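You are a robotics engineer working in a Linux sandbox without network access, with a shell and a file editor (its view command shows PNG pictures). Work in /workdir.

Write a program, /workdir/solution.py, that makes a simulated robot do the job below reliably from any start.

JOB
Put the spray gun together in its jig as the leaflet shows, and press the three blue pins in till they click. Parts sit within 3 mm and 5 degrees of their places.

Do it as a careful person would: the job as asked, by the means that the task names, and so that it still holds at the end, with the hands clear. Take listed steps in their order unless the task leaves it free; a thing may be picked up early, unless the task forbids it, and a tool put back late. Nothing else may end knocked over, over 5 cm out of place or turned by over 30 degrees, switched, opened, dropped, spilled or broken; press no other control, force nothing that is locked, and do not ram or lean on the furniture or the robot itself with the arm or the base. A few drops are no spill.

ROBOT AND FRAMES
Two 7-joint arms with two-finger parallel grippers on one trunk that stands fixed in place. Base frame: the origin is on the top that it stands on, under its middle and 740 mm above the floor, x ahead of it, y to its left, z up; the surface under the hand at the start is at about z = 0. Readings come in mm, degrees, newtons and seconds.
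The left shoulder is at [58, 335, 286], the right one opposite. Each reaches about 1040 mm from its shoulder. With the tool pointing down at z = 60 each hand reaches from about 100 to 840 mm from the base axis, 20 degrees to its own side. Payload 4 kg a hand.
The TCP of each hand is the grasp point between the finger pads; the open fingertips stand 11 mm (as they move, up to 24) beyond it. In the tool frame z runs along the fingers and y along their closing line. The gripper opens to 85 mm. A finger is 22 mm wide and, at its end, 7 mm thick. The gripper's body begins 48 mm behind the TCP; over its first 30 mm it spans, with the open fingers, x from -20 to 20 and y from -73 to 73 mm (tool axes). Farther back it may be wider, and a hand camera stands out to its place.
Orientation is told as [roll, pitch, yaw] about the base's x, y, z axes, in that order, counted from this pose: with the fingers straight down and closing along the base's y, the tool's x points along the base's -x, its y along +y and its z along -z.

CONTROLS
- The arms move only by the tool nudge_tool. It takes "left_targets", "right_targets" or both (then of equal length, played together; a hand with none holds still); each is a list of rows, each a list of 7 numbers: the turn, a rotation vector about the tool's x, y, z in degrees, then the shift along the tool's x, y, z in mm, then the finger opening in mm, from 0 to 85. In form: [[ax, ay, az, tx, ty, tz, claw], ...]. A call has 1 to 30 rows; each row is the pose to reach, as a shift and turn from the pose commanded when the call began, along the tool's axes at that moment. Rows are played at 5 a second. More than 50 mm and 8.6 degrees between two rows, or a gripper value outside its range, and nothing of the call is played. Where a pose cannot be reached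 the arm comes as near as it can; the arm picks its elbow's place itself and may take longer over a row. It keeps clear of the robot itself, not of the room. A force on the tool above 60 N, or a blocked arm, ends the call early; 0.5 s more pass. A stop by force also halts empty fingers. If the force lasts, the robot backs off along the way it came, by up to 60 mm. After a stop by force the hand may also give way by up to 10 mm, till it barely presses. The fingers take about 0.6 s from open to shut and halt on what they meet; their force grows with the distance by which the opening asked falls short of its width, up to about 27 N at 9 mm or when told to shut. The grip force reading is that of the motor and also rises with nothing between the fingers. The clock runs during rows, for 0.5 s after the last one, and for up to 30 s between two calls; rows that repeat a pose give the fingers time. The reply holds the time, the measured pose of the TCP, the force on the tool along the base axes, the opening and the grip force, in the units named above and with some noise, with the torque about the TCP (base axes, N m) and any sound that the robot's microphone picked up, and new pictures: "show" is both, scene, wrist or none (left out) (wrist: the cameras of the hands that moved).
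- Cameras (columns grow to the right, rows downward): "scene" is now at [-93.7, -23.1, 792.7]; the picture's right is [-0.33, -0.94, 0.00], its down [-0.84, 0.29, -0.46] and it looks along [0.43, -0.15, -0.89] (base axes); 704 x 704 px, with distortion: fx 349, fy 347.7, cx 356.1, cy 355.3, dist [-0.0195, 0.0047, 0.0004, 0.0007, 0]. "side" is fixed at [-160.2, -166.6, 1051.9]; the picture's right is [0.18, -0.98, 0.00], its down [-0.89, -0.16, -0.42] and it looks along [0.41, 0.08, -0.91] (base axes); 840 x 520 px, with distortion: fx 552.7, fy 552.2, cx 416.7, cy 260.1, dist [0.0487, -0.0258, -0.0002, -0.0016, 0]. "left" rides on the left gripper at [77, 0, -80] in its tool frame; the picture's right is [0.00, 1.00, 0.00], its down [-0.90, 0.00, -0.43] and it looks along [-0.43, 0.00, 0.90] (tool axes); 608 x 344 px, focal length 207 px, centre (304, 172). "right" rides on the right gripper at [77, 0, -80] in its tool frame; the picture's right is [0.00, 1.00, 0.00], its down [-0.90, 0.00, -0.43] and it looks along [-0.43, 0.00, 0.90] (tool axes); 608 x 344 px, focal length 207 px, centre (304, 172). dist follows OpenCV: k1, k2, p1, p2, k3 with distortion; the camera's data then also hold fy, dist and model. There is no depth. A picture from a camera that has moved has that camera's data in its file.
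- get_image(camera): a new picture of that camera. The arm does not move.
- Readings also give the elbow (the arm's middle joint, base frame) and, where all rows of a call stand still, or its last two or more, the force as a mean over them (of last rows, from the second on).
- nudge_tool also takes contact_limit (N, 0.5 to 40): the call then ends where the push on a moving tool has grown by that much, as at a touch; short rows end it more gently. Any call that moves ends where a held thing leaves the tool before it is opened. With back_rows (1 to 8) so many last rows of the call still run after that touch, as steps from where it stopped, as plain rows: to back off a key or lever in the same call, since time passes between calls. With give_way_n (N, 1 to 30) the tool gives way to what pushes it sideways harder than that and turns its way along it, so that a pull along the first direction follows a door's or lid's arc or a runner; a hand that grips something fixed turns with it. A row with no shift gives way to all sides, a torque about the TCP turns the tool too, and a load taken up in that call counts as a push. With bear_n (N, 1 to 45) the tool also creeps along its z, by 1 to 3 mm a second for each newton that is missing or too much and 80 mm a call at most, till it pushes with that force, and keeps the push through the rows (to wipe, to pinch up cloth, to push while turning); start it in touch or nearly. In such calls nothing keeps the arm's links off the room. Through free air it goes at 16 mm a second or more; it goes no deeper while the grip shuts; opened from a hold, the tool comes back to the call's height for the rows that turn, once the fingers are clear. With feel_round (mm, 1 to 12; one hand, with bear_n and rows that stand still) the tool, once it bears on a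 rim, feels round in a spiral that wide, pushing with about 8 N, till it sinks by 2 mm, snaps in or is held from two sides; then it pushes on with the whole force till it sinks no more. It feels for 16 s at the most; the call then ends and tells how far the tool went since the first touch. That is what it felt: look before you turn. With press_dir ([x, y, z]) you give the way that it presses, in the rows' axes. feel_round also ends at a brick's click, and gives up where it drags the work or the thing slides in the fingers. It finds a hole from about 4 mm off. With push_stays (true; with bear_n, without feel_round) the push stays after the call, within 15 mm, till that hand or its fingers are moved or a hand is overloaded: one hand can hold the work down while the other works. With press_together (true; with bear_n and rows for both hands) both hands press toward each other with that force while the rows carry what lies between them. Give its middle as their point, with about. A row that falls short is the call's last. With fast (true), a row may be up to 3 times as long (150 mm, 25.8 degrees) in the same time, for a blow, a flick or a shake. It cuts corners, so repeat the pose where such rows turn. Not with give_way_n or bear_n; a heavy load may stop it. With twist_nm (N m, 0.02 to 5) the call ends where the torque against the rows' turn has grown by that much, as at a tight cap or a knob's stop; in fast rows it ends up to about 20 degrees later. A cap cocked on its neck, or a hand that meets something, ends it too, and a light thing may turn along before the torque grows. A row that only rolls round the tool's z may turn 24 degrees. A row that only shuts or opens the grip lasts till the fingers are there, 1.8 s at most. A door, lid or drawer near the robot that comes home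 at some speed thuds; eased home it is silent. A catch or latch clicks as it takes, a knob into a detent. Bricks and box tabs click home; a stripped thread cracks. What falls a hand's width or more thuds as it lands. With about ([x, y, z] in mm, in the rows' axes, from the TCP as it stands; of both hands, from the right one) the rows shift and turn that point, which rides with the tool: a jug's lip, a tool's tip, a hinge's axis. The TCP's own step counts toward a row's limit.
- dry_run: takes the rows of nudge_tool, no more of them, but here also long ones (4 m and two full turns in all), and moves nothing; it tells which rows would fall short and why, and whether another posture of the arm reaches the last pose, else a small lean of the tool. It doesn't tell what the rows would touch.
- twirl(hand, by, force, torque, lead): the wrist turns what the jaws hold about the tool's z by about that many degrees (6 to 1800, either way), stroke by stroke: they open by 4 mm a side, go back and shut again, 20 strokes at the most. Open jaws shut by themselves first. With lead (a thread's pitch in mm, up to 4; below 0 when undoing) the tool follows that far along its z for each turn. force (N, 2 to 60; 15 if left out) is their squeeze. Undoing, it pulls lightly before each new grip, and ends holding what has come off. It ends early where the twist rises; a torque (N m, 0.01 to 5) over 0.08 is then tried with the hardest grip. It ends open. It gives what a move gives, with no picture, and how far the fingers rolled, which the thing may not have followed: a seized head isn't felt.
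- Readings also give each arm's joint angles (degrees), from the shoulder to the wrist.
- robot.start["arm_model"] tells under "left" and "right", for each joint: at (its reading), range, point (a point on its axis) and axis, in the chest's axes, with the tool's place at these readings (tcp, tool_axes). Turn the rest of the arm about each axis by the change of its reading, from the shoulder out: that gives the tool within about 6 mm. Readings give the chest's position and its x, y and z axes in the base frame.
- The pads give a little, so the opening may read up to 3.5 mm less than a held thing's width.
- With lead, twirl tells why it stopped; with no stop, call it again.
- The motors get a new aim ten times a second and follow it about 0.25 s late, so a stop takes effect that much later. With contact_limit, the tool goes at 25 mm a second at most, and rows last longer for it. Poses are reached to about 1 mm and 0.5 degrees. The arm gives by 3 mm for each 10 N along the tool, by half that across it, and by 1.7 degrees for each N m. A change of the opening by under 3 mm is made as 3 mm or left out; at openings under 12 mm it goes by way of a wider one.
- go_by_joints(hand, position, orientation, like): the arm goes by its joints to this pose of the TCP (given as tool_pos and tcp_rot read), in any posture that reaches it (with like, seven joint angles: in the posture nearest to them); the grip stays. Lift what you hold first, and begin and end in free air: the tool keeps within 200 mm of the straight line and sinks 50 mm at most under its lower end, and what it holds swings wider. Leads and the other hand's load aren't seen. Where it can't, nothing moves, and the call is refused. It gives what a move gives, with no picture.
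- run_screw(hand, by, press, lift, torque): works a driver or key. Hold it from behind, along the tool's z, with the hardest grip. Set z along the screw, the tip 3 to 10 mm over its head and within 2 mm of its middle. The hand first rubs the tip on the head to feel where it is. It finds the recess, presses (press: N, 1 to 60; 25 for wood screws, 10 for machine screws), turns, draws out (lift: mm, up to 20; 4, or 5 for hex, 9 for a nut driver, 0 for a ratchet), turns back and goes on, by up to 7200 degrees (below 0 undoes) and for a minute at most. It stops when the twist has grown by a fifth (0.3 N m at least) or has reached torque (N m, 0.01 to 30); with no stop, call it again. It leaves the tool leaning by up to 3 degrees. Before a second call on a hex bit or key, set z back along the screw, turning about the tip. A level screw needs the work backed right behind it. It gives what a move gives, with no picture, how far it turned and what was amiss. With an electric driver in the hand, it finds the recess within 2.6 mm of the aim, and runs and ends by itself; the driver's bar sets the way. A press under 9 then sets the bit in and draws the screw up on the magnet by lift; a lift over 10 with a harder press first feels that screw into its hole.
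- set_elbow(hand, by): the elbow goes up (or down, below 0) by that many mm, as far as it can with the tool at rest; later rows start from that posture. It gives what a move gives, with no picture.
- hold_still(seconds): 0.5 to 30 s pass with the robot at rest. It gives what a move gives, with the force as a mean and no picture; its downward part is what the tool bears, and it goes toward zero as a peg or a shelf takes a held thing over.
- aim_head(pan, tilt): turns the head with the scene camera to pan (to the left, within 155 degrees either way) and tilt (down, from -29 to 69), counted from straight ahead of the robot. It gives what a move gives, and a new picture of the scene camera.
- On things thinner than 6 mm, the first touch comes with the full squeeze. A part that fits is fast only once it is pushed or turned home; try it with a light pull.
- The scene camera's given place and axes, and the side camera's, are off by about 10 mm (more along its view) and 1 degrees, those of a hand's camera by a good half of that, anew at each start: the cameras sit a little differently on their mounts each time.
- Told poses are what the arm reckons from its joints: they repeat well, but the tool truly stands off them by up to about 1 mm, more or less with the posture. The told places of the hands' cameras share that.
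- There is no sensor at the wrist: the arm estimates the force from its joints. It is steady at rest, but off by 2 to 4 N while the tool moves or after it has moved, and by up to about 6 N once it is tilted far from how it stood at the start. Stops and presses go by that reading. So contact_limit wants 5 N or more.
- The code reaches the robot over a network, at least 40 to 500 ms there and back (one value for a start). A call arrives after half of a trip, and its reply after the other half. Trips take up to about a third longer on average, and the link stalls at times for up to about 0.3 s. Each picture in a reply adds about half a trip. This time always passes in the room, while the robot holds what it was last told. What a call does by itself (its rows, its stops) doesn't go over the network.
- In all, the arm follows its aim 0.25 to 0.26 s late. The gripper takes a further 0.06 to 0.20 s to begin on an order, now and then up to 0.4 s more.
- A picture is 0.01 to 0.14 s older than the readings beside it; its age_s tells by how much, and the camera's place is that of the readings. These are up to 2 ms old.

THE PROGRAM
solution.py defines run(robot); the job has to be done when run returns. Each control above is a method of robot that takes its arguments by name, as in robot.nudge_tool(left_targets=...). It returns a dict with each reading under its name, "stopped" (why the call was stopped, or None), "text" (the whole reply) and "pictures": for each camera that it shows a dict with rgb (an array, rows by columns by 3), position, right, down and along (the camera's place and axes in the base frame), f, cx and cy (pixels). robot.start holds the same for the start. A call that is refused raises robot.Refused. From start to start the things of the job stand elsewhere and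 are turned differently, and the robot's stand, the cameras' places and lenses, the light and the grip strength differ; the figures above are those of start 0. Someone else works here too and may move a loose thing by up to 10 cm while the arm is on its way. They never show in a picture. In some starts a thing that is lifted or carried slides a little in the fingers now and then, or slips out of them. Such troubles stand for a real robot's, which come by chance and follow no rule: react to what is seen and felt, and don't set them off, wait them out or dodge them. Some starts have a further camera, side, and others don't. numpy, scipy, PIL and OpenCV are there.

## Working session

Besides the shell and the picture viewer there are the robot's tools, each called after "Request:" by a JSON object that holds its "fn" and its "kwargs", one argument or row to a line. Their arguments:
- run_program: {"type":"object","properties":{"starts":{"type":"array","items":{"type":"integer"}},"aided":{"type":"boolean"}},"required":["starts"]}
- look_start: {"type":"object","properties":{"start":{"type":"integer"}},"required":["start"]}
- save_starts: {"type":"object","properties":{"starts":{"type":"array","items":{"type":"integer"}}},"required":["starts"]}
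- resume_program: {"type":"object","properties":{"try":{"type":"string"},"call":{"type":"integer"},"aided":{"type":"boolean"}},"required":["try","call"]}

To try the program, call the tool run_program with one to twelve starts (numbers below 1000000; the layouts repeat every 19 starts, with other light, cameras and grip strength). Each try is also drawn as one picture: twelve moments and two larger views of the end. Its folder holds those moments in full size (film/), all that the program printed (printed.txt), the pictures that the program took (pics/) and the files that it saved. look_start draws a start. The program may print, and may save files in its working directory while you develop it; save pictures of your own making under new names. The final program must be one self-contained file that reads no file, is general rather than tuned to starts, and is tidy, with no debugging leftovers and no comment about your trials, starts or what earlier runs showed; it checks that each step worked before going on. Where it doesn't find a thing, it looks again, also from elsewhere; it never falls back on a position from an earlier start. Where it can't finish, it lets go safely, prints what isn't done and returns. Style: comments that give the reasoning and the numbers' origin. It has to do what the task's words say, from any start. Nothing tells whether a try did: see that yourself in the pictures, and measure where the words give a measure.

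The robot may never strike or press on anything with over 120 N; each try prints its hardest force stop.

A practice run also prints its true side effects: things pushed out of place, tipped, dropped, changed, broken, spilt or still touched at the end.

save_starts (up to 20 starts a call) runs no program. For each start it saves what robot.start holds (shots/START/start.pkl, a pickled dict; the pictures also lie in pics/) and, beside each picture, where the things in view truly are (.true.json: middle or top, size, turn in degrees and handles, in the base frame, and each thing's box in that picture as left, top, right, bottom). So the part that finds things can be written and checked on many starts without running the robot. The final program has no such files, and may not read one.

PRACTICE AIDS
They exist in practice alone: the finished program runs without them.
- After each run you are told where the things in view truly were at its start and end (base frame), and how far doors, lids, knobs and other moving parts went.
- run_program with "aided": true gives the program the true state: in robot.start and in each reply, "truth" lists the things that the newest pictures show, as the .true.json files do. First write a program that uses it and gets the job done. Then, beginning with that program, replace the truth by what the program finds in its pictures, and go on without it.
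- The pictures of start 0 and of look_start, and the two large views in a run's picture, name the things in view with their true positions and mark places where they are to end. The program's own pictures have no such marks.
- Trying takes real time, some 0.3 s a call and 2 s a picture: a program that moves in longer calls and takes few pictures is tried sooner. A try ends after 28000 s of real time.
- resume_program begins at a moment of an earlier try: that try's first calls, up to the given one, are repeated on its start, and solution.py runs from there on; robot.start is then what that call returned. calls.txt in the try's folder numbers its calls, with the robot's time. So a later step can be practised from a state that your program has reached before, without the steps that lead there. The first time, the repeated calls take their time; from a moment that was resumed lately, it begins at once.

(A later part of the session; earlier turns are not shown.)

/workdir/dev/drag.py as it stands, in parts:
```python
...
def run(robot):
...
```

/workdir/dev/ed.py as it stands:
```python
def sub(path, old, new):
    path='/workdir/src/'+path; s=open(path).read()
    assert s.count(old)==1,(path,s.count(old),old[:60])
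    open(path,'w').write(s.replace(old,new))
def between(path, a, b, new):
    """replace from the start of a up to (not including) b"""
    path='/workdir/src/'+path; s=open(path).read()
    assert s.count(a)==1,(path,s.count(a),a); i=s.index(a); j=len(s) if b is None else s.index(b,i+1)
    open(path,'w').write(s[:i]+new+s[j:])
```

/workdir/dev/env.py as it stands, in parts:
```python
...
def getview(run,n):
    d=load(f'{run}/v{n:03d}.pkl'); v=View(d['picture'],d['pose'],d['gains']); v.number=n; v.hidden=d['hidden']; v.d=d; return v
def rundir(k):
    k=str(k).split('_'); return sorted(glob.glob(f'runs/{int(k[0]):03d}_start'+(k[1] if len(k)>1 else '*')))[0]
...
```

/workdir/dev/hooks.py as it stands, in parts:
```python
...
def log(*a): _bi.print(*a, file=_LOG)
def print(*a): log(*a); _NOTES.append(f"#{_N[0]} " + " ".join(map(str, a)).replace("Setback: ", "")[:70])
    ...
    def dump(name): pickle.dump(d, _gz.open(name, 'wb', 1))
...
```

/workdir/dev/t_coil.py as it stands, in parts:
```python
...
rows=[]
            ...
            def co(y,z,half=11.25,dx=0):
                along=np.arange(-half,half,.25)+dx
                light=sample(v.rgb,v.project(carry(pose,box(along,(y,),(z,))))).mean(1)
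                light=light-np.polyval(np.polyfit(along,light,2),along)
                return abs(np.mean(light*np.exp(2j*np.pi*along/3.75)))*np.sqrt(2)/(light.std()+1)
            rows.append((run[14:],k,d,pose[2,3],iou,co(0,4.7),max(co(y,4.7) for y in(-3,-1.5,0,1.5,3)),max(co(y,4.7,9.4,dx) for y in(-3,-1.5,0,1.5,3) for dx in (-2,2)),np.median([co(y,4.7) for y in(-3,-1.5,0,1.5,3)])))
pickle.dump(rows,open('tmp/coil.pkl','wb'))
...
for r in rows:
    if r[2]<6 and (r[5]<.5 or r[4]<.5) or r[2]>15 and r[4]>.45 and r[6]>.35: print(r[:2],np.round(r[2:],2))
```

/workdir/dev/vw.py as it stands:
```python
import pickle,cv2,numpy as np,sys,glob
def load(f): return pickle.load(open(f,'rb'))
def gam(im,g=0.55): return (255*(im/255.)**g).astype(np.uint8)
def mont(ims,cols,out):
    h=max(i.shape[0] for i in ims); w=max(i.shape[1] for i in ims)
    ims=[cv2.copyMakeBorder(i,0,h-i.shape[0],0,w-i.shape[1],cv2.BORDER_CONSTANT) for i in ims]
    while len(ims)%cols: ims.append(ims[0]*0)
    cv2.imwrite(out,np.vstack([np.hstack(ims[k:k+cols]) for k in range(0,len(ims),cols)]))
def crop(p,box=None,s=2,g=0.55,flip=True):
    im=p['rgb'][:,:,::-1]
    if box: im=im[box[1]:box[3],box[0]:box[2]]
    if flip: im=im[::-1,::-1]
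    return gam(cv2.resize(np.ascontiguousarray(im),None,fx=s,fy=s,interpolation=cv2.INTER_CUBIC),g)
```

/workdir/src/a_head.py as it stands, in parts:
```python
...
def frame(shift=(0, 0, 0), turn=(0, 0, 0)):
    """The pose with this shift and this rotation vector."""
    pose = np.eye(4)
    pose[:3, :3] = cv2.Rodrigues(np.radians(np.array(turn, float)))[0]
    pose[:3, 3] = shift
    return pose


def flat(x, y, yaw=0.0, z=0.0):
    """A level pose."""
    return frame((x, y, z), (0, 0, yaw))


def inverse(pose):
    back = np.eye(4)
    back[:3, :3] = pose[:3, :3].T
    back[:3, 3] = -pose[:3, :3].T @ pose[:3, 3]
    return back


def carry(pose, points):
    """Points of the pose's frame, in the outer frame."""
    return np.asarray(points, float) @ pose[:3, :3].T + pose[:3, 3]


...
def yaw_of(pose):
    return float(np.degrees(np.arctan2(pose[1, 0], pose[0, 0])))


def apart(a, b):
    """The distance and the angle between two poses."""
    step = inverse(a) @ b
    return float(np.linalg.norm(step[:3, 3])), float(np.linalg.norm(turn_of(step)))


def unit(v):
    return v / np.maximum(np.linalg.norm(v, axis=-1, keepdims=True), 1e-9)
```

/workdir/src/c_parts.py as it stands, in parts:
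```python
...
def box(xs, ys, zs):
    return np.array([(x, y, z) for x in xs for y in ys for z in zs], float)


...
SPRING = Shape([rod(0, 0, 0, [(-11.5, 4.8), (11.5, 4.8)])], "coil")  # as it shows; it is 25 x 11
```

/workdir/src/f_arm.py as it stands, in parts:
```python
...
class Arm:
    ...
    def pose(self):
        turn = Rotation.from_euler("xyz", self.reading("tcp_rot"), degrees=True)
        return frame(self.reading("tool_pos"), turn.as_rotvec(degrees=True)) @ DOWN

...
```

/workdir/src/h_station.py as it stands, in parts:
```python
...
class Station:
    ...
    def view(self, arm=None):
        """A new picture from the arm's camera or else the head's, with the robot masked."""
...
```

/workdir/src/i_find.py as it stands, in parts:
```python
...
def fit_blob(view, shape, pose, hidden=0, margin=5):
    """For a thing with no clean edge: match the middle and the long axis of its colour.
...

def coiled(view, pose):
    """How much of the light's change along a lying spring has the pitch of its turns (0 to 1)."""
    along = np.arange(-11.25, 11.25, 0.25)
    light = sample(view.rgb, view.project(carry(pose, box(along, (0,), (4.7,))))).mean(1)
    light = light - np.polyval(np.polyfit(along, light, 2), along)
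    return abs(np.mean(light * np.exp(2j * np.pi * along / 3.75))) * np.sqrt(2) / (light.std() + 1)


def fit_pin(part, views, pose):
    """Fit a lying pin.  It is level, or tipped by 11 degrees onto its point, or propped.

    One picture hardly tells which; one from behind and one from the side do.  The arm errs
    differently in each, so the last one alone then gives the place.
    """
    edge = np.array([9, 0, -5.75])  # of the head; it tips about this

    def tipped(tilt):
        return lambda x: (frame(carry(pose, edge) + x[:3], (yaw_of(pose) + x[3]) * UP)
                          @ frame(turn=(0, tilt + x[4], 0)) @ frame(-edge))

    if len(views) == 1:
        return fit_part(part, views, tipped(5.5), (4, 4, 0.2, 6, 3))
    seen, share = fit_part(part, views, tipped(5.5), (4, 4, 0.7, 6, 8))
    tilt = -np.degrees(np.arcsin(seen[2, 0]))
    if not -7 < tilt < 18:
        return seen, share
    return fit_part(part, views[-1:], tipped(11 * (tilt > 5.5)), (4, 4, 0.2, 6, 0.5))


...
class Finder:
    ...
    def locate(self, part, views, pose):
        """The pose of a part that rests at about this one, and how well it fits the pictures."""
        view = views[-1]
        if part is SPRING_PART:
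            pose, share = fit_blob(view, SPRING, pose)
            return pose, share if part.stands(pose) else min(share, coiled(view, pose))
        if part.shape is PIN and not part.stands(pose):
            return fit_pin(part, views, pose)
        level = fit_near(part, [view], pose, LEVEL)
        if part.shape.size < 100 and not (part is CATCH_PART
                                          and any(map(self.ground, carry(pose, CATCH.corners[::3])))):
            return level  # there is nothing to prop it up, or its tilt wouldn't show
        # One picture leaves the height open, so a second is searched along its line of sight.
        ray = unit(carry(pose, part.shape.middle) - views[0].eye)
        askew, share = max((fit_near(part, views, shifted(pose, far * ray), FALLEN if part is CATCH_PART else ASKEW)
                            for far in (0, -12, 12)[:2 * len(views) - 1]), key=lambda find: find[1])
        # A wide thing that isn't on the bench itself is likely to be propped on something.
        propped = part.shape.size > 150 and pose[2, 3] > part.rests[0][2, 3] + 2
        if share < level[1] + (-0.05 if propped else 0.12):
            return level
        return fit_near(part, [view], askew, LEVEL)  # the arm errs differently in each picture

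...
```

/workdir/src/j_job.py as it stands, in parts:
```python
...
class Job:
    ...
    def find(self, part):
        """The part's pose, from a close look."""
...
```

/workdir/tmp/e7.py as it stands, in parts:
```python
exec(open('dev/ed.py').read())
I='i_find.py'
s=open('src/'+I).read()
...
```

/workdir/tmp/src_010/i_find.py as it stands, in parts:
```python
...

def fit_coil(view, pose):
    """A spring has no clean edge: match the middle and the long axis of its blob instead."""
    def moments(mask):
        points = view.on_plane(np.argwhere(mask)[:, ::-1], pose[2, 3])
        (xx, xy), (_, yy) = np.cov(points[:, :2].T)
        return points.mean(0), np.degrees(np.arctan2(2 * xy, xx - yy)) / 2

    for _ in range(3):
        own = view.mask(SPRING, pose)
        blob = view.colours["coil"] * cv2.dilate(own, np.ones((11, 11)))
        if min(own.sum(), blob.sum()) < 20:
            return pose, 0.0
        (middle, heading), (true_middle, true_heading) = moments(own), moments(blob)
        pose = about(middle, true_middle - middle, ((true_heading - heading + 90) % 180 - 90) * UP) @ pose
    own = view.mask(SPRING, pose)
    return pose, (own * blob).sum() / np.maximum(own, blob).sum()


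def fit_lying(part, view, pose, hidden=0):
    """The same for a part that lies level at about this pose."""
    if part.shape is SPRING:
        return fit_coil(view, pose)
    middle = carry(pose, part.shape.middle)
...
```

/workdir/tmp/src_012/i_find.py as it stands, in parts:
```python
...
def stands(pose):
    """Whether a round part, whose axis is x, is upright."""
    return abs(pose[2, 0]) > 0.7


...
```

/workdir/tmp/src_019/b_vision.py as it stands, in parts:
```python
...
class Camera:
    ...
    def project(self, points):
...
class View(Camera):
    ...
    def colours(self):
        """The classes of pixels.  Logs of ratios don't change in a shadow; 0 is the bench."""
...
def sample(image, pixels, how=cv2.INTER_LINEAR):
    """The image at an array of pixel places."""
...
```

```bash
cd /workdir; sed -i '1s/^import sys,glob/import os,sys,glob/' dev/env.py; python3 dev/t_coil.py
```

```text
true 173
[[0.14 0.3  0.48 0.78 0.88 0.91 0.92]
 [0.36 0.58 0.76 0.88 0.92 0.94 0.95]
 [0.49 0.67 0.82 0.91 0.94 0.95 0.97]
 [0.29 0.44 0.59 0.8  0.87 0.88 0.9 ]]
false 12
[[0.05 0.06 0.08 0.14 0.35 0.36 0.36]
 [0.2  0.21 0.24 0.34 0.53 0.58 0.59]
 [0.24 0.26 0.32 0.44 0.56 0.59 0.6 ]
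 [0.12 0.12 0.13 0.15 0.26 0.27 0.27]]
false-any 98
[[0.02 0.04 0.06 0.15 0.36 0.46 0.54]
 [0.1  0.11 0.13 0.25 0.48 0.57 0.69]
 [0.11 0.12 0.18 0.32 0.53 0.61 0.75]
 [0.05 0.06 0.07 0.15 0.26 0.32 0.38]]
('015_start17', 61) [ 2.06 25.5   0.48  0.88  0.88  0.93  0.68]
('015_start17', 71) [ 0.05 20.25  0.49  0.83  0.84  0.86  0.72]
('015_start3', 69) [ 1.56 20.07  0.45  0.74  0.86  0.89  0.74]
('019_start1', 229) [154.46   5.5    0.52   0.14   0.55   0.56   0.21]
('019_start1', 239) [ 1.86 19.86  0.66  0.48  0.88  0.88  0.57]
('019_start1', 241) [ 2.59 15.5   0.69  0.43  0.73  0.73  0.43]
('019_start1', 256) [ 2.52 15.5   0.76  0.44  0.78  0.8   0.45]
('019_start1', 258) [ 2.08 19.93  0.66  0.47  0.91  0.93  0.47]
('019_start1', 264) [ 3.57 15.5   0.71  0.48  0.77  0.82  0.48]
('019_start1', 306) [ 1.92 15.5   0.79  0.3   0.83  0.89  0.74]
('019_start1', 321) [ 3.25 15.5   0.78  0.34  0.84  0.85  0.7 ]
('019_start1', 325) [176.68   5.5    0.71   0.36   0.36   0.35   0.27]
('019_start1', 325) [ 4.04 15.5   0.68  0.23  0.47  0.51  0.32]
('019_start1', 404) [767.24   5.5    0.71   0.36   0.36   0.38   0.24]
('019_start4', 207) [ 3.62 19.72  0.63  0.33  0.91  0.93  0.71]
('020_start21', 100) [ 2.49 19.83  0.77  0.33  0.87  0.9   0.68]
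('022_start35', 85) [133.37   5.5    0.52   0.1    0.59   0.6    0.16]
('022_start35', 142) [ 2.65 15.5   0.62  0.21  0.36  0.49  0.29]
('022_start35', 157) [ 0.63 15.5   0.74  0.48  0.73  0.82  0.48]
('022_start35', 159) [ 0.6  15.5   0.82  0.14  0.7   0.81  0.61]
('022_start35', 163) [ 1.93 15.5   0.7   0.45  0.68  0.74  0.62]
('022_start35', 163) [ 1.91 15.5   0.71  0.45  0.68  0.73  0.62]
('022_start35', 165) [ 2.5  15.5   0.65  0.29  0.63  0.7   0.43]
('022_start35', 169) [ 1.95 15.5   0.67  0.47  0.59  0.67  0.47]
('023_start35', 70) [ 0.92 15.5   0.74  0.37  0.88  0.93  0.86]
('023_start35', 84) [ 5.6  15.5   0.5   0.58  0.58  0.67  0.46]
('023_start35', 103) [ 3.47 15.5   0.66  0.3   0.67  0.92  0.53]
```

```bash
cd /workdir; python3 - <<'E'
s=open('dev/t_coil.py').read()
a=s.index("rows.append("); b=s.index("\n",a)
s=s[:a]+"""L=np.sort([co(y,4.7) for y in(-3,-1.5,0,1.5,3)])
            def co2():
                along=np.arange(-11.25,11.25,.25)
                light=sample(v.rgb,v.project(carry(pose,box(along,np.arange(-3,4,1.5),(4.7,))))).mean(1).reshape(90,5)
                light=light-np.polynomial.polynomial.polyval(along,np.polynomial.polynomial.polyfit(along,light,2)).T
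                return np.abs(np.exp(2j*np.pi*along/3.75)@light/90).sum()*2**.5/(light.std(0)+1).sum()
            rows.append((run[14:],k,d,pose[2,3],iou,co2(),L[-2],L[-3:].mean(),L.mean()))"""+s[b:]
s=s.replace("(r[5]<.5 or r[4]<.5)","(r[5]<.5)").replace("r[6]>.35","r[5]>.28")
open('dev/t_coil.py','w').write(s)
E
python3 dev/t_coil.py
```

```text
true 173
[[0.3  0.47 0.6  0.8  0.86 0.88 0.9 ]
 [0.3  0.52 0.67 0.86 0.9  0.91 0.92]
 [0.32 0.53 0.68 0.85 0.89 0.9  0.91]
 [0.29 0.44 0.57 0.79 0.85 0.87 0.9 ]]
false 12
[[0.12 0.13 0.15 0.2  0.28 0.29 0.3 ]
 [0.18 0.18 0.19 0.25 0.3  0.34 0.35]
 [0.18 0.18 0.18 0.25 0.34 0.36 0.37]
 [0.14 0.14 0.16 0.18 0.25 0.27 0.27]]
false-any 98
[[0.05 0.06 0.08 0.15 0.28 0.36 0.42]
 [0.07 0.07 0.1  0.19 0.34 0.43 0.54]
 [0.07 0.08 0.1  0.2  0.34 0.43 0.45]
 [0.05 0.06 0.08 0.16 0.27 0.35 0.39]]
('019_start1', 229) [154.46   5.5    0.52   0.3    0.27   0.34   0.27]
('019_start1', 325) [ 4.04 15.5   0.68  0.33  0.41  0.4   0.33]
('019_start1', 404) [767.24   5.5    0.71   0.28   0.28   0.29   0.24]
('022_start35', 94) [ 2.4  15.5   0.58  0.46  0.51  0.52  0.43]
('022_start35', 142) [ 2.65 15.5   0.62  0.3   0.3   0.32  0.29]
('022_start35', 169) [ 1.95 15.5   0.67  0.48  0.54  0.53  0.44]
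('023_start35', 84) [ 5.6  15.5   0.5   0.44  0.52  0.52  0.45]
```

```bash
cd /workdir; python3 - <<'E'
exec(open('dev/env.py').read())
run=rundir('22_35'); ims=[]
for n in (83,85,87,94,100):
    v=getview(run,n); t=[t for t in v.d['truth'] if t['name']=='trigger spring']
    if not t: continue
    c=v.project(np.array(t[0]['centre'],float)).astype(int); print(n,t[0]['centre'],t[0].get('tilt'),c)
    lo=np.clip(c-45,0,v.size-90); w=np.s_[lo[1]:lo[1]+90,lo[0]:lo[0]+90]
    a=gam(cv2.resize(np.uint8(np.clip(v.rgb[w][...,::-1],0,255)),None,fx=4,fy=4,interpolation=cv2.INTER_CUBIC),.6)
    b=cv2.resize(np.uint8(np.dstack([v.colours['coil'][w],v.colours['dark'][w]*.4,v.colours['coil'][w]])*255),None,fx=4,fy=4,interpolation=cv2.INTER_NEAREST)
    ims.append(np.vstack([a,b]))
mont(ims,5,'tmp/a.png')
E
```

```text
83 [445.0, -179.0, 26.0] 94 [243 201]
85 [445.0, -179.0, 26.0] 94 [302 153]
87 [445.0, -179.0, 26.0] 94 [301 185]
94 [443.0, -178.0, 25.0] 88 [301 161]
100 [443.0, -178.0, 25.0] 88 [299 185]
```

View /workdir/tmp/a.png

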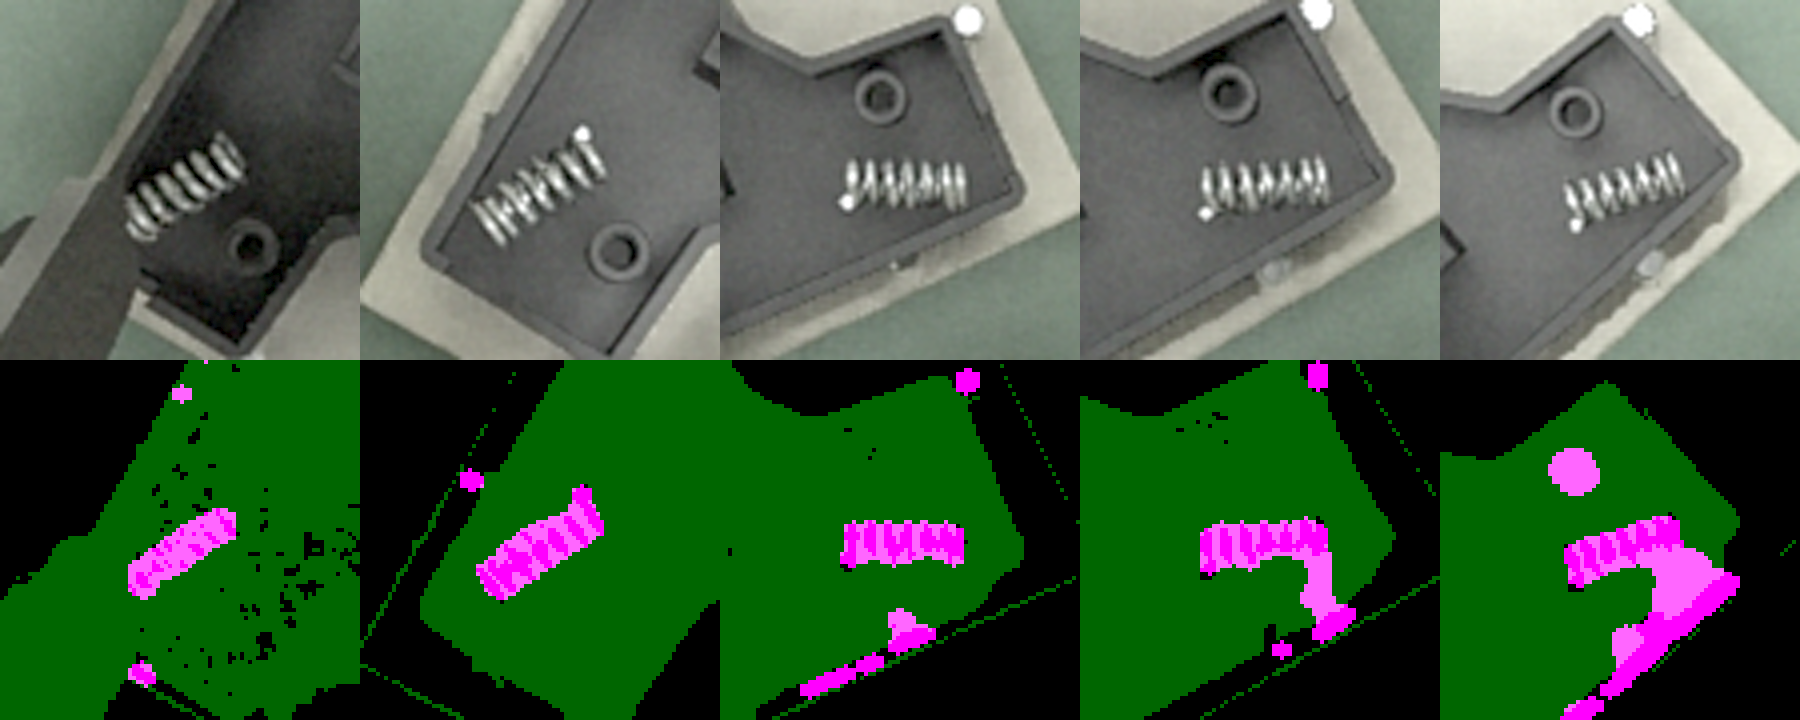

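```bash
cd /workdir; cat > dev/t_coil2.py <<'E'
exec(open('dev/env.py').read())
def fit_coil(view, pose, z=2.5, width=9, logs=False, length=60):
    step=0.375
    patch = box(np.arange(-48, 49) * step, np.arange(-27, 28) * step, (z,)).reshape(97, 55, 3)
    beat = np.exp(2j * np.pi * patch[..., 0] / 3.75); finds=[]
    grey=view.rgb.mean(2)
    if logs==1: grey=np.log(grey+10)*100
    if logs==2: grey=np.sqrt(grey+1)*20
    for yaw in range(-24, 25, 3):
        turned = pose @ flat(0, 0, yaw)
        light = sample(grey, view.project(carry(turned, patch)),cv2.INTER_CUBIC)
        light = light - ndimage.uniform_filter1d(light,10,0)
        waves = ndimage.uniform_filter1d(abs(ndimage.uniform_filter1d(light * beat, length, 0,mode='constant')), int(width/step), 1,mode='constant')
        k = np.unravel_index(waves.argmax(), waves.shape)
        power=ndimage.uniform_filter(light**2,(length,int(width/step)),mode='constant')[k]
        finds.append((waves[k], waves[k]*np.sqrt(2/(power+1)), turned @ flat(*patch[k][:2]-step/2)))
    return max(finds,key=lambda f:f[0])
S=[]
for run in sorted(glob.glob('/workdir/runs/0*')):
    if not os.path.exists(run+'/fits.pkl'): continue
    seen=set()
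    for F in load(run+'/fits.pkl'):
        for k,name,pose in F:
            if name!='SPRING' or abs(pose[2,0])>.7 or not os.path.exists(f'{run}/v{k:03d}.pkl'): continue
            key=(k,*np.round(pose[:2,3]/20))
            if key in seen: continue
            seen.add(key); v=getview(run,k)
            if v.d['truth'] is None: continue
            t=[t for t in v.d['truth'] if t['name']=='trigger spring']
            d=np.linalg.norm(np.array(t[0]['centre'])[:2]-pose[:2,3]) if t else 99
            if t and d<7 and abs(t[0]['centre'][2]-pose[2,3])>2: continue
            v.rgb=np.float32(v.rgb); v.d.pop('picture')
            r=[]
            for kw in VAR if 'VAR' in globals() else [{},dict(z=0),dict(z=4.7),dict(width=7.5),dict(width=10.5),dict(logs=1),dict(logs=2)]:
                a,s,p=fit_coil(v,pose,**kw)
                if d<7:
                    T=flat(*t[0]['centre'][:2],t[0]['yaw']); e=inverse(T)@p; r.append([e[0,3],e[1,3],(yaw_of(e)+90)%180-90,a,s])
                else: r.append([0,0,0,a,s])
            if d<7: e=inverse(T)@pose; r.append([e[0,3],e[1,3],(yaw_of(e)+90)%180-90,0,0])
            else: r.append([0]*5)
            S.append((run[14:],k,d,pose[2,3],np.array(r)))
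pickle.dump(S,open('tmp/coil.pkl','wb'))
for nm,f in (('block',lambda s:s[2]<7 and s[3]>24),('pocket',lambda s:s[2]<7 and 18<s[3]<24),('low',lambda s:s[2]<7 and s[3]<18)):
    A=np.array([s[4] for s in S if f(s)]); print(nm,len(A))
    print(np.c_[np.sqrt((A[...,:3]**2).mean(0)),abs(A[...,:3]).max(0),A[...,3:].min(0),np.quantile(A[...,3:],.1,axis=0)].round(2))
A=np.array([s[4] for s in S if s[2]>15]); print('false',len(A)); print(np.c_[A[...,3:].max(0),np.quantile(A[...,3:],.9,axis=0)].round(2))
E
time python3 dev/t_coil2.py
```

```text
block 60
[[ 0.84  0.73  2.33  2.35  1.79  4.84  9.83  0.73 14.63  0.76]
 [ 1.22  0.62  3.27  3.45  1.42  4.87  9.26  0.71 14.17  0.73]
 [ 1.02  0.91  1.64  2.35  1.89  4.3  10.15  0.73 14.73  0.77]
 [ 0.85  0.84  2.86  2.35  2.19  5.72 10.79  0.75 15.94  0.78]
 [ 0.81  0.77  2.54  2.35  1.88  4.84  8.88  0.7  13.15  0.73]
 [ 0.88  0.75  2.07  2.35  1.7   4.84 10.91  0.77 13.86  0.8 ]
 [ 0.83  0.75  2.07  2.35  1.79  4.84 10.85  0.77 14.74  0.78]
 [ 0.94  0.58  2.16  2.2   1.2   9.79  0.    0.    0.    0.  ]]
pocket 57
[[ 1.59  0.73  1.99  3.07  1.55  4.61 12.02  0.73 17.71  0.8 ]
 [ 2.83  0.81  2.95  4.95  1.96  5.1  11.8   0.68 17.28  0.78]
 [ 0.8   0.79  1.51  1.85  1.73  3.77 12.12  0.75 17.83  0.79]
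 [ 1.62  0.84  2.4   3.25  2.32  4.61 13.05  0.73 19.3   0.82]
 [ 1.64  0.72  2.09  2.98  1.55  4.61 10.7   0.71 16.18  0.76]
 [ 1.8   0.78  1.88  3.92  1.64  4.61 13.43  0.75 17.89  0.85]
 [ 1.7   0.75  1.83  3.52  1.57  4.61 13.22  0.74 18.15  0.84]
 [ 1.72  1.47  2.89  3.53  3.38 10.18  0.    0.    0.    0.  ]]
low 36
[[ 1.11  0.74  3.83  2.61  2.    7.43 11.22  0.51 16.25  0.63]
 [ 1.74  0.98  4.36  4.03  3.28  7.43 10.92  0.51 15.57  0.59]
 [ 0.59  0.84  3.09  1.54  2.35  6.79 11.33  0.51 16.47  0.65]
 [ 1.08  0.86  3.8   2.59  2.29  7.43 12.09  0.53 17.99  0.64]
 [ 1.04  0.74  4.13  2.61  1.65  7.92 10.22  0.49 14.51  0.6 ]
 [ 1.29  0.74  3.32  4.86  2.29  6.79 11.69  0.55 14.31  0.66]
 [ 1.08  0.76  3.37  2.61  2.    6.79 12.46  0.54 15.72  0.65]
 [ 2.14  1.71  8.29  6.55  3.68 26.91  0.    0.    0.    0.  ]]
false 93
[[17.2   0.63  9.93  0.54]
 [17.23  0.64  9.94  0.56]
 [17.    0.63 10.05  0.55]
 [18.62  0.65 11.04  0.56]
 [15.8   0.62  9.49  0.53]
 [21.69  0.63 10.08  0.54]
 [17.4   0.63 10.9   0.56]
 [ 0.    0.    0.    0.  ]]
real	0m24.480s
user	0m24.437s
sys	0m0.172s
```

```bash
cd /workdir; python3 - <<'E'
s=open('dev/t_coil2.py').read()
a=s.index("def fit_coil"); b=s.index("S=[]")
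s=s[:a]+'''def fit_coil(view, pose, hp=True, width=18, how=cv2.INTER_CUBIC, length=60, z=4.7):
    patch = box(np.arange(-18, 18, 0.375), np.arange(-10, 10, 0.5), (z,)).reshape(96, 40, 3)
    finds = []
    for yaw in range(-24, 25, 3):
        turned = pose @ flat(0, 0, yaw)
        light = sample(view.rgb, view.project(carry(turned, patch)), how).mean(2)
        change = light - cv2.blur(light, (1, 10 if hp==1 else 30 if hp==2 else 60))
        ripple = abs(ndimage.uniform_filter(change * np.exp(2j * np.pi * patch[..., 0] / 3.75), (length, 1), mode="constant"))
        ripple, power = (ndimage.uniform_filter(a, size, mode="constant") for a, size in ((ripple, (1, width)), (change ** 2, (length, width))))
        best = np.unravel_index(ripple.argmax(), ripple.shape)
        finds.append((ripple[best], ripple[best] * np.sqrt(2 / (power[best] + 9)), turned @ flat(*patch[best][:2] - (0.19, 0.25))))
    return max(finds, key=lambda find: find[0])
VAR=[{},dict(hp=2),dict(hp=3),dict(hp=2,how=cv2.INTER_LINEAR),dict(hp=2,length=64),dict(hp=2,z=5.2)]
'''+s[b:]
s+='''
for s in S:
    if s[2]>15 and s[4][1,4]>.42 or s[2]<7 and s[4][1,4]<.55: print(s[:2],round(s[2]),s[3],s[4][1])
'''
open('dev/t_coil2.py','w').write(s)
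E
time python3 dev/t_coil2.py
```

```text
block 60
[[ 1.02  0.87  1.63  2.35  1.98  4.3  10.15  0.73 14.72  0.77]
 [ 1.62  0.88  1.41  3.57  1.85  4.3  10.26  0.68 14.81  0.75]
 [ 1.54  0.89  1.49  3.57  1.85  4.41 10.5   0.65 14.9   0.73]
 [ 1.71  0.87  1.72  3.57  1.85  4.41  8.49  0.66 12.28  0.75]
 [ 1.11  0.88  1.26  2.82  1.98  3.79  9.95  0.67 14.33  0.73]
 [ 1.71  0.92  1.43  3.95  1.85  4.41 10.29  0.68 14.74  0.75]
 [ 0.94  0.58  2.16  2.2   1.2   9.79  0.    0.    0.    0.  ]]
pocket 57
[[ 0.8   0.8   1.3   1.85  1.74  3.02 12.12  0.75 17.82  0.79]
 [ 1.56  0.84  1.56  3.65  1.81  3.77 12.7   0.68 18.22  0.77]
 [ 1.61  0.84  1.55  4.03  1.81  3.77 12.55  0.65 18.39  0.75]
 [ 1.72  0.85  1.97  3.68  1.87  4.61 10.85  0.64 15.05  0.76]
 [ 1.47  0.82  1.67  3.28  1.79  3.99 12.02  0.68 17.26  0.75]
 [ 1.5   0.85  1.66  3.65  2.09  4.84 12.68  0.68 18.17  0.77]
 [ 1.72  1.47  2.89  3.53  3.38 10.18  0.    0.    0.    0.  ]]
low 36
[[ 0.63  0.89  3.15  1.57  2.66  6.79 11.34  0.51 16.47  0.64]
 [ 0.91  0.93  3.49  3.03  2.64  9.79 11.68  0.45 16.23  0.64]
 [ 0.92  0.91  3.36  3.03  2.66  6.79 11.85  0.39 16.51  0.63]
 [ 0.98  0.94  3.86  3.03  2.64  9.79  9.76  0.43 13.38  0.65]
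 [ 1.14  0.89  3.16  1.96  2.58  6.79 10.86  0.44 15.8   0.61]
 [ 0.88  0.93  3.25  3.03  2.66  6.79 11.66  0.45 16.17  0.64]
 [ 2.14  1.71  8.29  6.55  3.68 26.91  0.    0.    0.    0.  ]]
false 93
[[17.02  0.63  9.83  0.52]
 [17.69  0.49 10.94  0.39]
 [18.08  0.46 11.44  0.35]
 [14.48  0.49  9.42  0.37]
 [17.29  0.49 10.24  0.36]
 [17.53  0.5  10.93  0.38]
 [ 0.    0.    0.    0.  ]]
('019_start1', 325) 4 15.5 [ 0.17  1.78  6.06 17.85  0.45]
('019_start1', 350) 455 5.5 [ 0.    0.    0.   17.69  0.44]
('019_start1', 422) 873 5.5 [ 0.    0.    0.   13.63  0.49]
('019_start1', 426) 17 19.873065477744635 [ 0.    0.    0.   12.55  0.48]
('020_start26', 48) 85 5.499999999999999 [ 0.    0.    0.   10.98  0.42]
real	0m16.967s
user	0m17.011s
sys	0m0.116s
```

```bash
cd /workdir; python3 - <<'E'
s=open('dev/t_coil2.py').read()
a=s.index("def fit_coil"); b=s.index("S=[]")
s=s[:a]+'''def fit_coil(view, pose, col=False, eps=3):
    patch = box(np.arange(-18, 18, 0.375), np.arange(-10, 10, 0.5), (4.7,)).reshape(96, 40, 3)
    finds = []
    for yaw in range(-24, 25, 3):
        turned = pose @ flat(0, 0, yaw)
        light = sample(view.rgb, view.project(carry(turned, patch)), cv2.INTER_CUBIC).mean(2)
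        ripple = (light - cv2.blur(light, (1, 10))) * np.exp(2j * np.pi * patch[..., 0] / 3.75)
        windows = np.lib.stride_tricks.sliding_window_view
        ripple = windows(abs(windows(ripple, 60, 0).mean(2)), 18, 1).mean(2)
        i, j = np.unravel_index(ripple.argmax(), ripple.shape)
        window = np.s_[i:i + 60, j:j + 18]
        p = turned @ flat(*patch[window].mean((0, 1))[:2])
        share = ripple[i, j] * np.sqrt(2) / (light[window].std(0).mean() + eps)
        if col: share *= sample(view.colours['coil'], view.project(carry(turned, patch[window]))).mean()**.5
        finds.append((ripple[i, j], share, p))
    return max(finds, key=lambda find: find[0])
VAR=[{},dict(col=True),dict(eps=6),dict(eps=6,col=True)]
'''+s[b:]
s=s.replace("s[4][1,4]>.42","s[4][0,4]>.36").replace("s[4][1,4]<.55","s[4][0,4]<.5").replace("s[3],s[4][1])","s[3],s[4][:4,4])")
open('dev/t_coil2.py','w').write(s)
E
time python3 dev/t_coil2.py
```

```text
block 60
[[ 1.02  0.87  1.63  2.35  1.98  4.3  10.15  0.61 14.72  0.71]
 [ 1.02  0.87  1.63  2.35  1.98  4.3  10.15  0.49 14.72  0.64]
 [ 1.02  0.87  1.63  2.35  1.98  4.3  10.15  0.55 14.72  0.65]
 [ 1.02  0.87  1.63  2.35  1.98  4.3  10.15  0.44 14.72  0.58]
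 [ 0.94  0.58  2.16  2.2   1.2   9.79  0.    0.    0.    0.  ]]
pocket 57
[[ 0.8   0.8   1.3   1.85  1.74  3.02 12.12  0.65 17.82  0.75]
 [ 0.8   0.8   1.3   1.85  1.74  3.02 12.12  0.53 17.82  0.68]
 [ 0.8   0.8   1.3   1.85  1.74  3.02 12.12  0.58 17.82  0.69]
 [ 0.8   0.8   1.3   1.85  1.74  3.02 12.12  0.48 17.82  0.63]
 [ 1.72  1.47  2.89  3.53  3.38 10.18  0.    0.    0.    0.  ]]
low 36
[[ 0.62  0.89  3.15  1.57  2.66  6.79 11.34  0.33 16.47  0.63]
 [ 0.62  0.89  3.15  1.57  2.66  6.79 11.34  0.32 16.47  0.57]
 [ 0.62  0.89  3.15  1.57  2.66  6.79 11.34  0.32 16.47  0.59]
 [ 0.62  0.89  3.15  1.57  2.66  6.79 11.34  0.31 16.47  0.52]
 [ 2.14  1.71  8.29  6.55  3.68 26.91  0.    0.    0.    0.  ]]
false 93
[[17.02  0.44  9.83  0.26]
 [17.02  0.3   9.83  0.16]
 [17.02  0.41  9.83  0.24]
 [17.02  0.29  9.83  0.15]
 [ 0.    0.    0.    0.  ]]
('019_start1', 325) 4 15.5 [0.33 0.32 0.32 0.31]
('019_start1', 396) 476 5.5 [0.36 0.26 0.35 0.25]
('019_start1', 422) 873 5.5 [0.39 0.28 0.37 0.26]
('019_start1', 426) 17 19.873065477744635 [0.44 0.21 0.41 0.2 ]
real	0m17.605s
user	0m16.811s
sys	0m0.957s
```

```bash
cd /workdir; cp -r src tmp/src_022; cat > tmp/e1.py <<'E'
exec(open('dev/ed.py').read())
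between('i_find.py','def coiled(view, pose):','def fit_pin(','''def fit_coil(view, pose):
    """Fit a lying spring by the ripple of light that its 6 turns make, 3.75 mm apart.

    Returns the pose, and how much of the light's change along it is that ripple (0 to 1).
    """
    windows, finds = np.lib.stride_tricks.sliding_window_view, []
    patch = box(np.arange(-18, 18, 0.375), np.arange(-10, 10, 0.5), (0,)).reshape(96, 40, 3)
    for yaw in range(-90, 90, 3):
        turned = pose @ flat(0, 0, yaw)
        axis = turned[:3, 0]
        facing = 4.7 * unit(np.cross(np.cross(axis, view.eye - pose[:3, 3]), axis))  # its lit side
        light = sample(view.rgb, view.project(carry(turned, patch) + facing), cv2.INTER_CUBIC).mean(2)
        ripple = (light - cv2.blur(light, (1, 10))) * np.exp(2j * np.pi * patch[..., 0] / 3.75)
        ripple = windows(abs(windows(ripple, 60, 0).mean(2)), 18, 1).mean(2)  # over 22.5 x 9 mm
        i, j = np.unravel_index(ripple.argmax(), ripple.shape)
        best = np.s_[i:i + 60, j:j + 18]
        finds.append((ripple[i, j], turned @ frame(patch[best].mean((0, 1))),
                      np.sqrt(2) * ripple[i, j] / (light[best].std(0).mean() + 3)))
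    return max(finds, key=lambda find: find[0])[1:]


''')
sub('i_find.py','''            pose, share = fit_blob(view, SPRING, pose)
            return pose, share if part.stands(pose) else min(share, coiled(view, pose))
''','''            return fit_blob(view, SPRING, pose) if part.stands(pose) else fit_coil(view, pose)
''')
E
python3 tmp/e1.py; cat dev/ed.py; sed -n 25,72p src/i_find.py
python3 - <<'E'
s=open('dev/t_coil2.py').read()
a=s.index("def fit_coil"); b=s.index("S=[]")
s=s[:a]+'''_fc=fit_coil
def fit_coil(view, pose):
    p,s=_fc(view,pose); return 0,s,p
VAR=[{}]
'''+s[b:]
s=s.replace("s[4][:4,4]","s[4][0]")
open('dev/t_coil2.py','w').write(s)
E
time python3 dev/t_coil2.py
```

```text
def sub(path, old, new):
    path='/workdir/src/'+path; s=open(path).read()
    assert s.count(old)==1,(path,s.count(old),old[:60])
    open(path,'w').write(s.replace(old,new))
def between(path, a, b, new):
    """replace from the start of a up to (not including) b"""
    path='/workdir/src/'+path; s=open(path).read()
    assert s.count(a)==1,(path,s.count(a),a); i=s.index(a); j=len(s) if b is None else s.index(b,i+1)
    open(path,'w').write(s[:i]+new+s[j:])
    return fit_part(part, views, lambda x: about(middle, x[:3], x[3:]) @ pose, sigma)


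def fit_blob(view, shape, pose, hidden=0, margin=5):
    """For a thing with no clean edge: match the middle and the long axis of its colour.

    That is taken within margin pixels.  Returns the pose, and how well the two patches
    then cover each other.
    """
    def moments(mask):
        points = view.on_plane(np.argwhere(mask)[:, ::-1], middle[2])
        (xx, xy), (_, yy) = np.cov(points[:, :2].T)
        return points.mean(0), np.degrees(np.arctan2(2 * xy, xx - yy)) / 2

    shown, middle = 1 - (view.hidden | hidden), carry(pose, shape.middle)
    for _ in range(4):
        own = view.mask(shape, pose) * shown
        blob = view.colours[shape.colour] * view.mask(shape, pose, margin) * shown
        if min(own.sum(), blob.sum()) < 20:
            return pose, 0.0
        (spot, heading), (true_spot, true_heading) = moments(own), moments(blob)
        turn = 0 if abs(pose[2, 0]) > 0.7 else (true_heading - heading + 90) % 180 - 90
        pose = about(spot, true_spot - spot, turn * UP) @ pose
    own = view.mask(shape, pose) * shown
    return pose, (own * blob).sum() / np.maximum(own, blob).sum()


def fit_coil(view, pose):
    """Fit a lying spring by the ripple of light that its 6 turns make, 3.75 mm apart.

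    Returns the pose, and how much of the light's change along it is that ripple (0 to 1).
    """
    windows, finds = np.lib.stride_tricks.sliding_window_view, []
    patch = box(np.arange(-18, 18, 0.375), np.arange(-10, 10, 0.5), (0,)).reshape(96, 40, 3)
    for yaw in range(-90, 90, 3):
        turned = pose @ flat(0, 0, yaw)
        axis = turned[:3, 0]
        facing = 4.7 * unit(np.cross(np.cross(axis, view.eye - pose[:3, 3]), axis))  # its lit side
        light = sample(view.rgb, view.project(carry(turned, patch) + facing), cv2.INTER_CUBIC).mean(2)
        ripple = (light - cv2.blur(light, (1, 10))) * np.exp(2j * np.pi * patch[..., 0] / 3.75)
        ripple = windows(abs(windows(ripple, 60, 0).mean(2)), 18, 1).mean(2)  # over 22.5 x 9 mm
        i, j = np.unravel_index(ripple.argmax(), ripple.shape)
        best = np.s_[i:i + 60, j:j + 18]
        finds.append((ripple[i, j], turned @ frame(patch[best].mean((0, 1))),
                      np.sqrt(2) * ripple[i, j] / (light[best].std(0).mean() + 3)))
    return max(finds, key=lambda find: find[0])[1:]


block 60
[[1.02 0.6  1.52 2.35 1.48 4.15 0.   0.61 0.   0.71]
 [0.94 0.58 2.16 2.2  1.2  9.79 0.   0.   0.   0.  ]]
pocket 57
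[[ 0.8   0.8   1.53  1.85  1.96  3.77  0.    0.65  0.    0.73]
 [ 1.72  1.47  2.89  3.53  3.38 10.18  0.    0.    0.    0.  ]]
low 36
[[ 0.6   0.9   3.05  1.57  3.29  6.79  0.    0.33  0.    0.64]
 [ 2.14  1.71  8.29  6.55  3.68 26.91  0.    0.    0.    0.  ]]
false 93
[[0.   0.39 0.   0.33]
 [0.   0.   0.   0.  ]]
('019_start1', 325) 4 15.5 [-0.72  1.38  3.06  0.    0.33]
('019_start1', 422) 873 5.5 [0.   0.   0.   0.   0.39]
('019_start1', 426) 17 19.873065477744635 [0.   0.   0.   0.   0.39]
('022_start35', 102) 55 19.41127245204407 [0.   0.   0.   0.   0.38]
('022_start35', 140) 55 19.557881707264208 [0.   0.   0.   0.   0.37]
('022_start35', 161) 55 19.863515588984914 [0.   0.   0.   0.   0.36]
('022_start35', 167) 55 19.929156787844793 [0.   0.   0.   0.   0.36]
real	0m13.562s
user	0m13.510s
sys	0m0.172s
```

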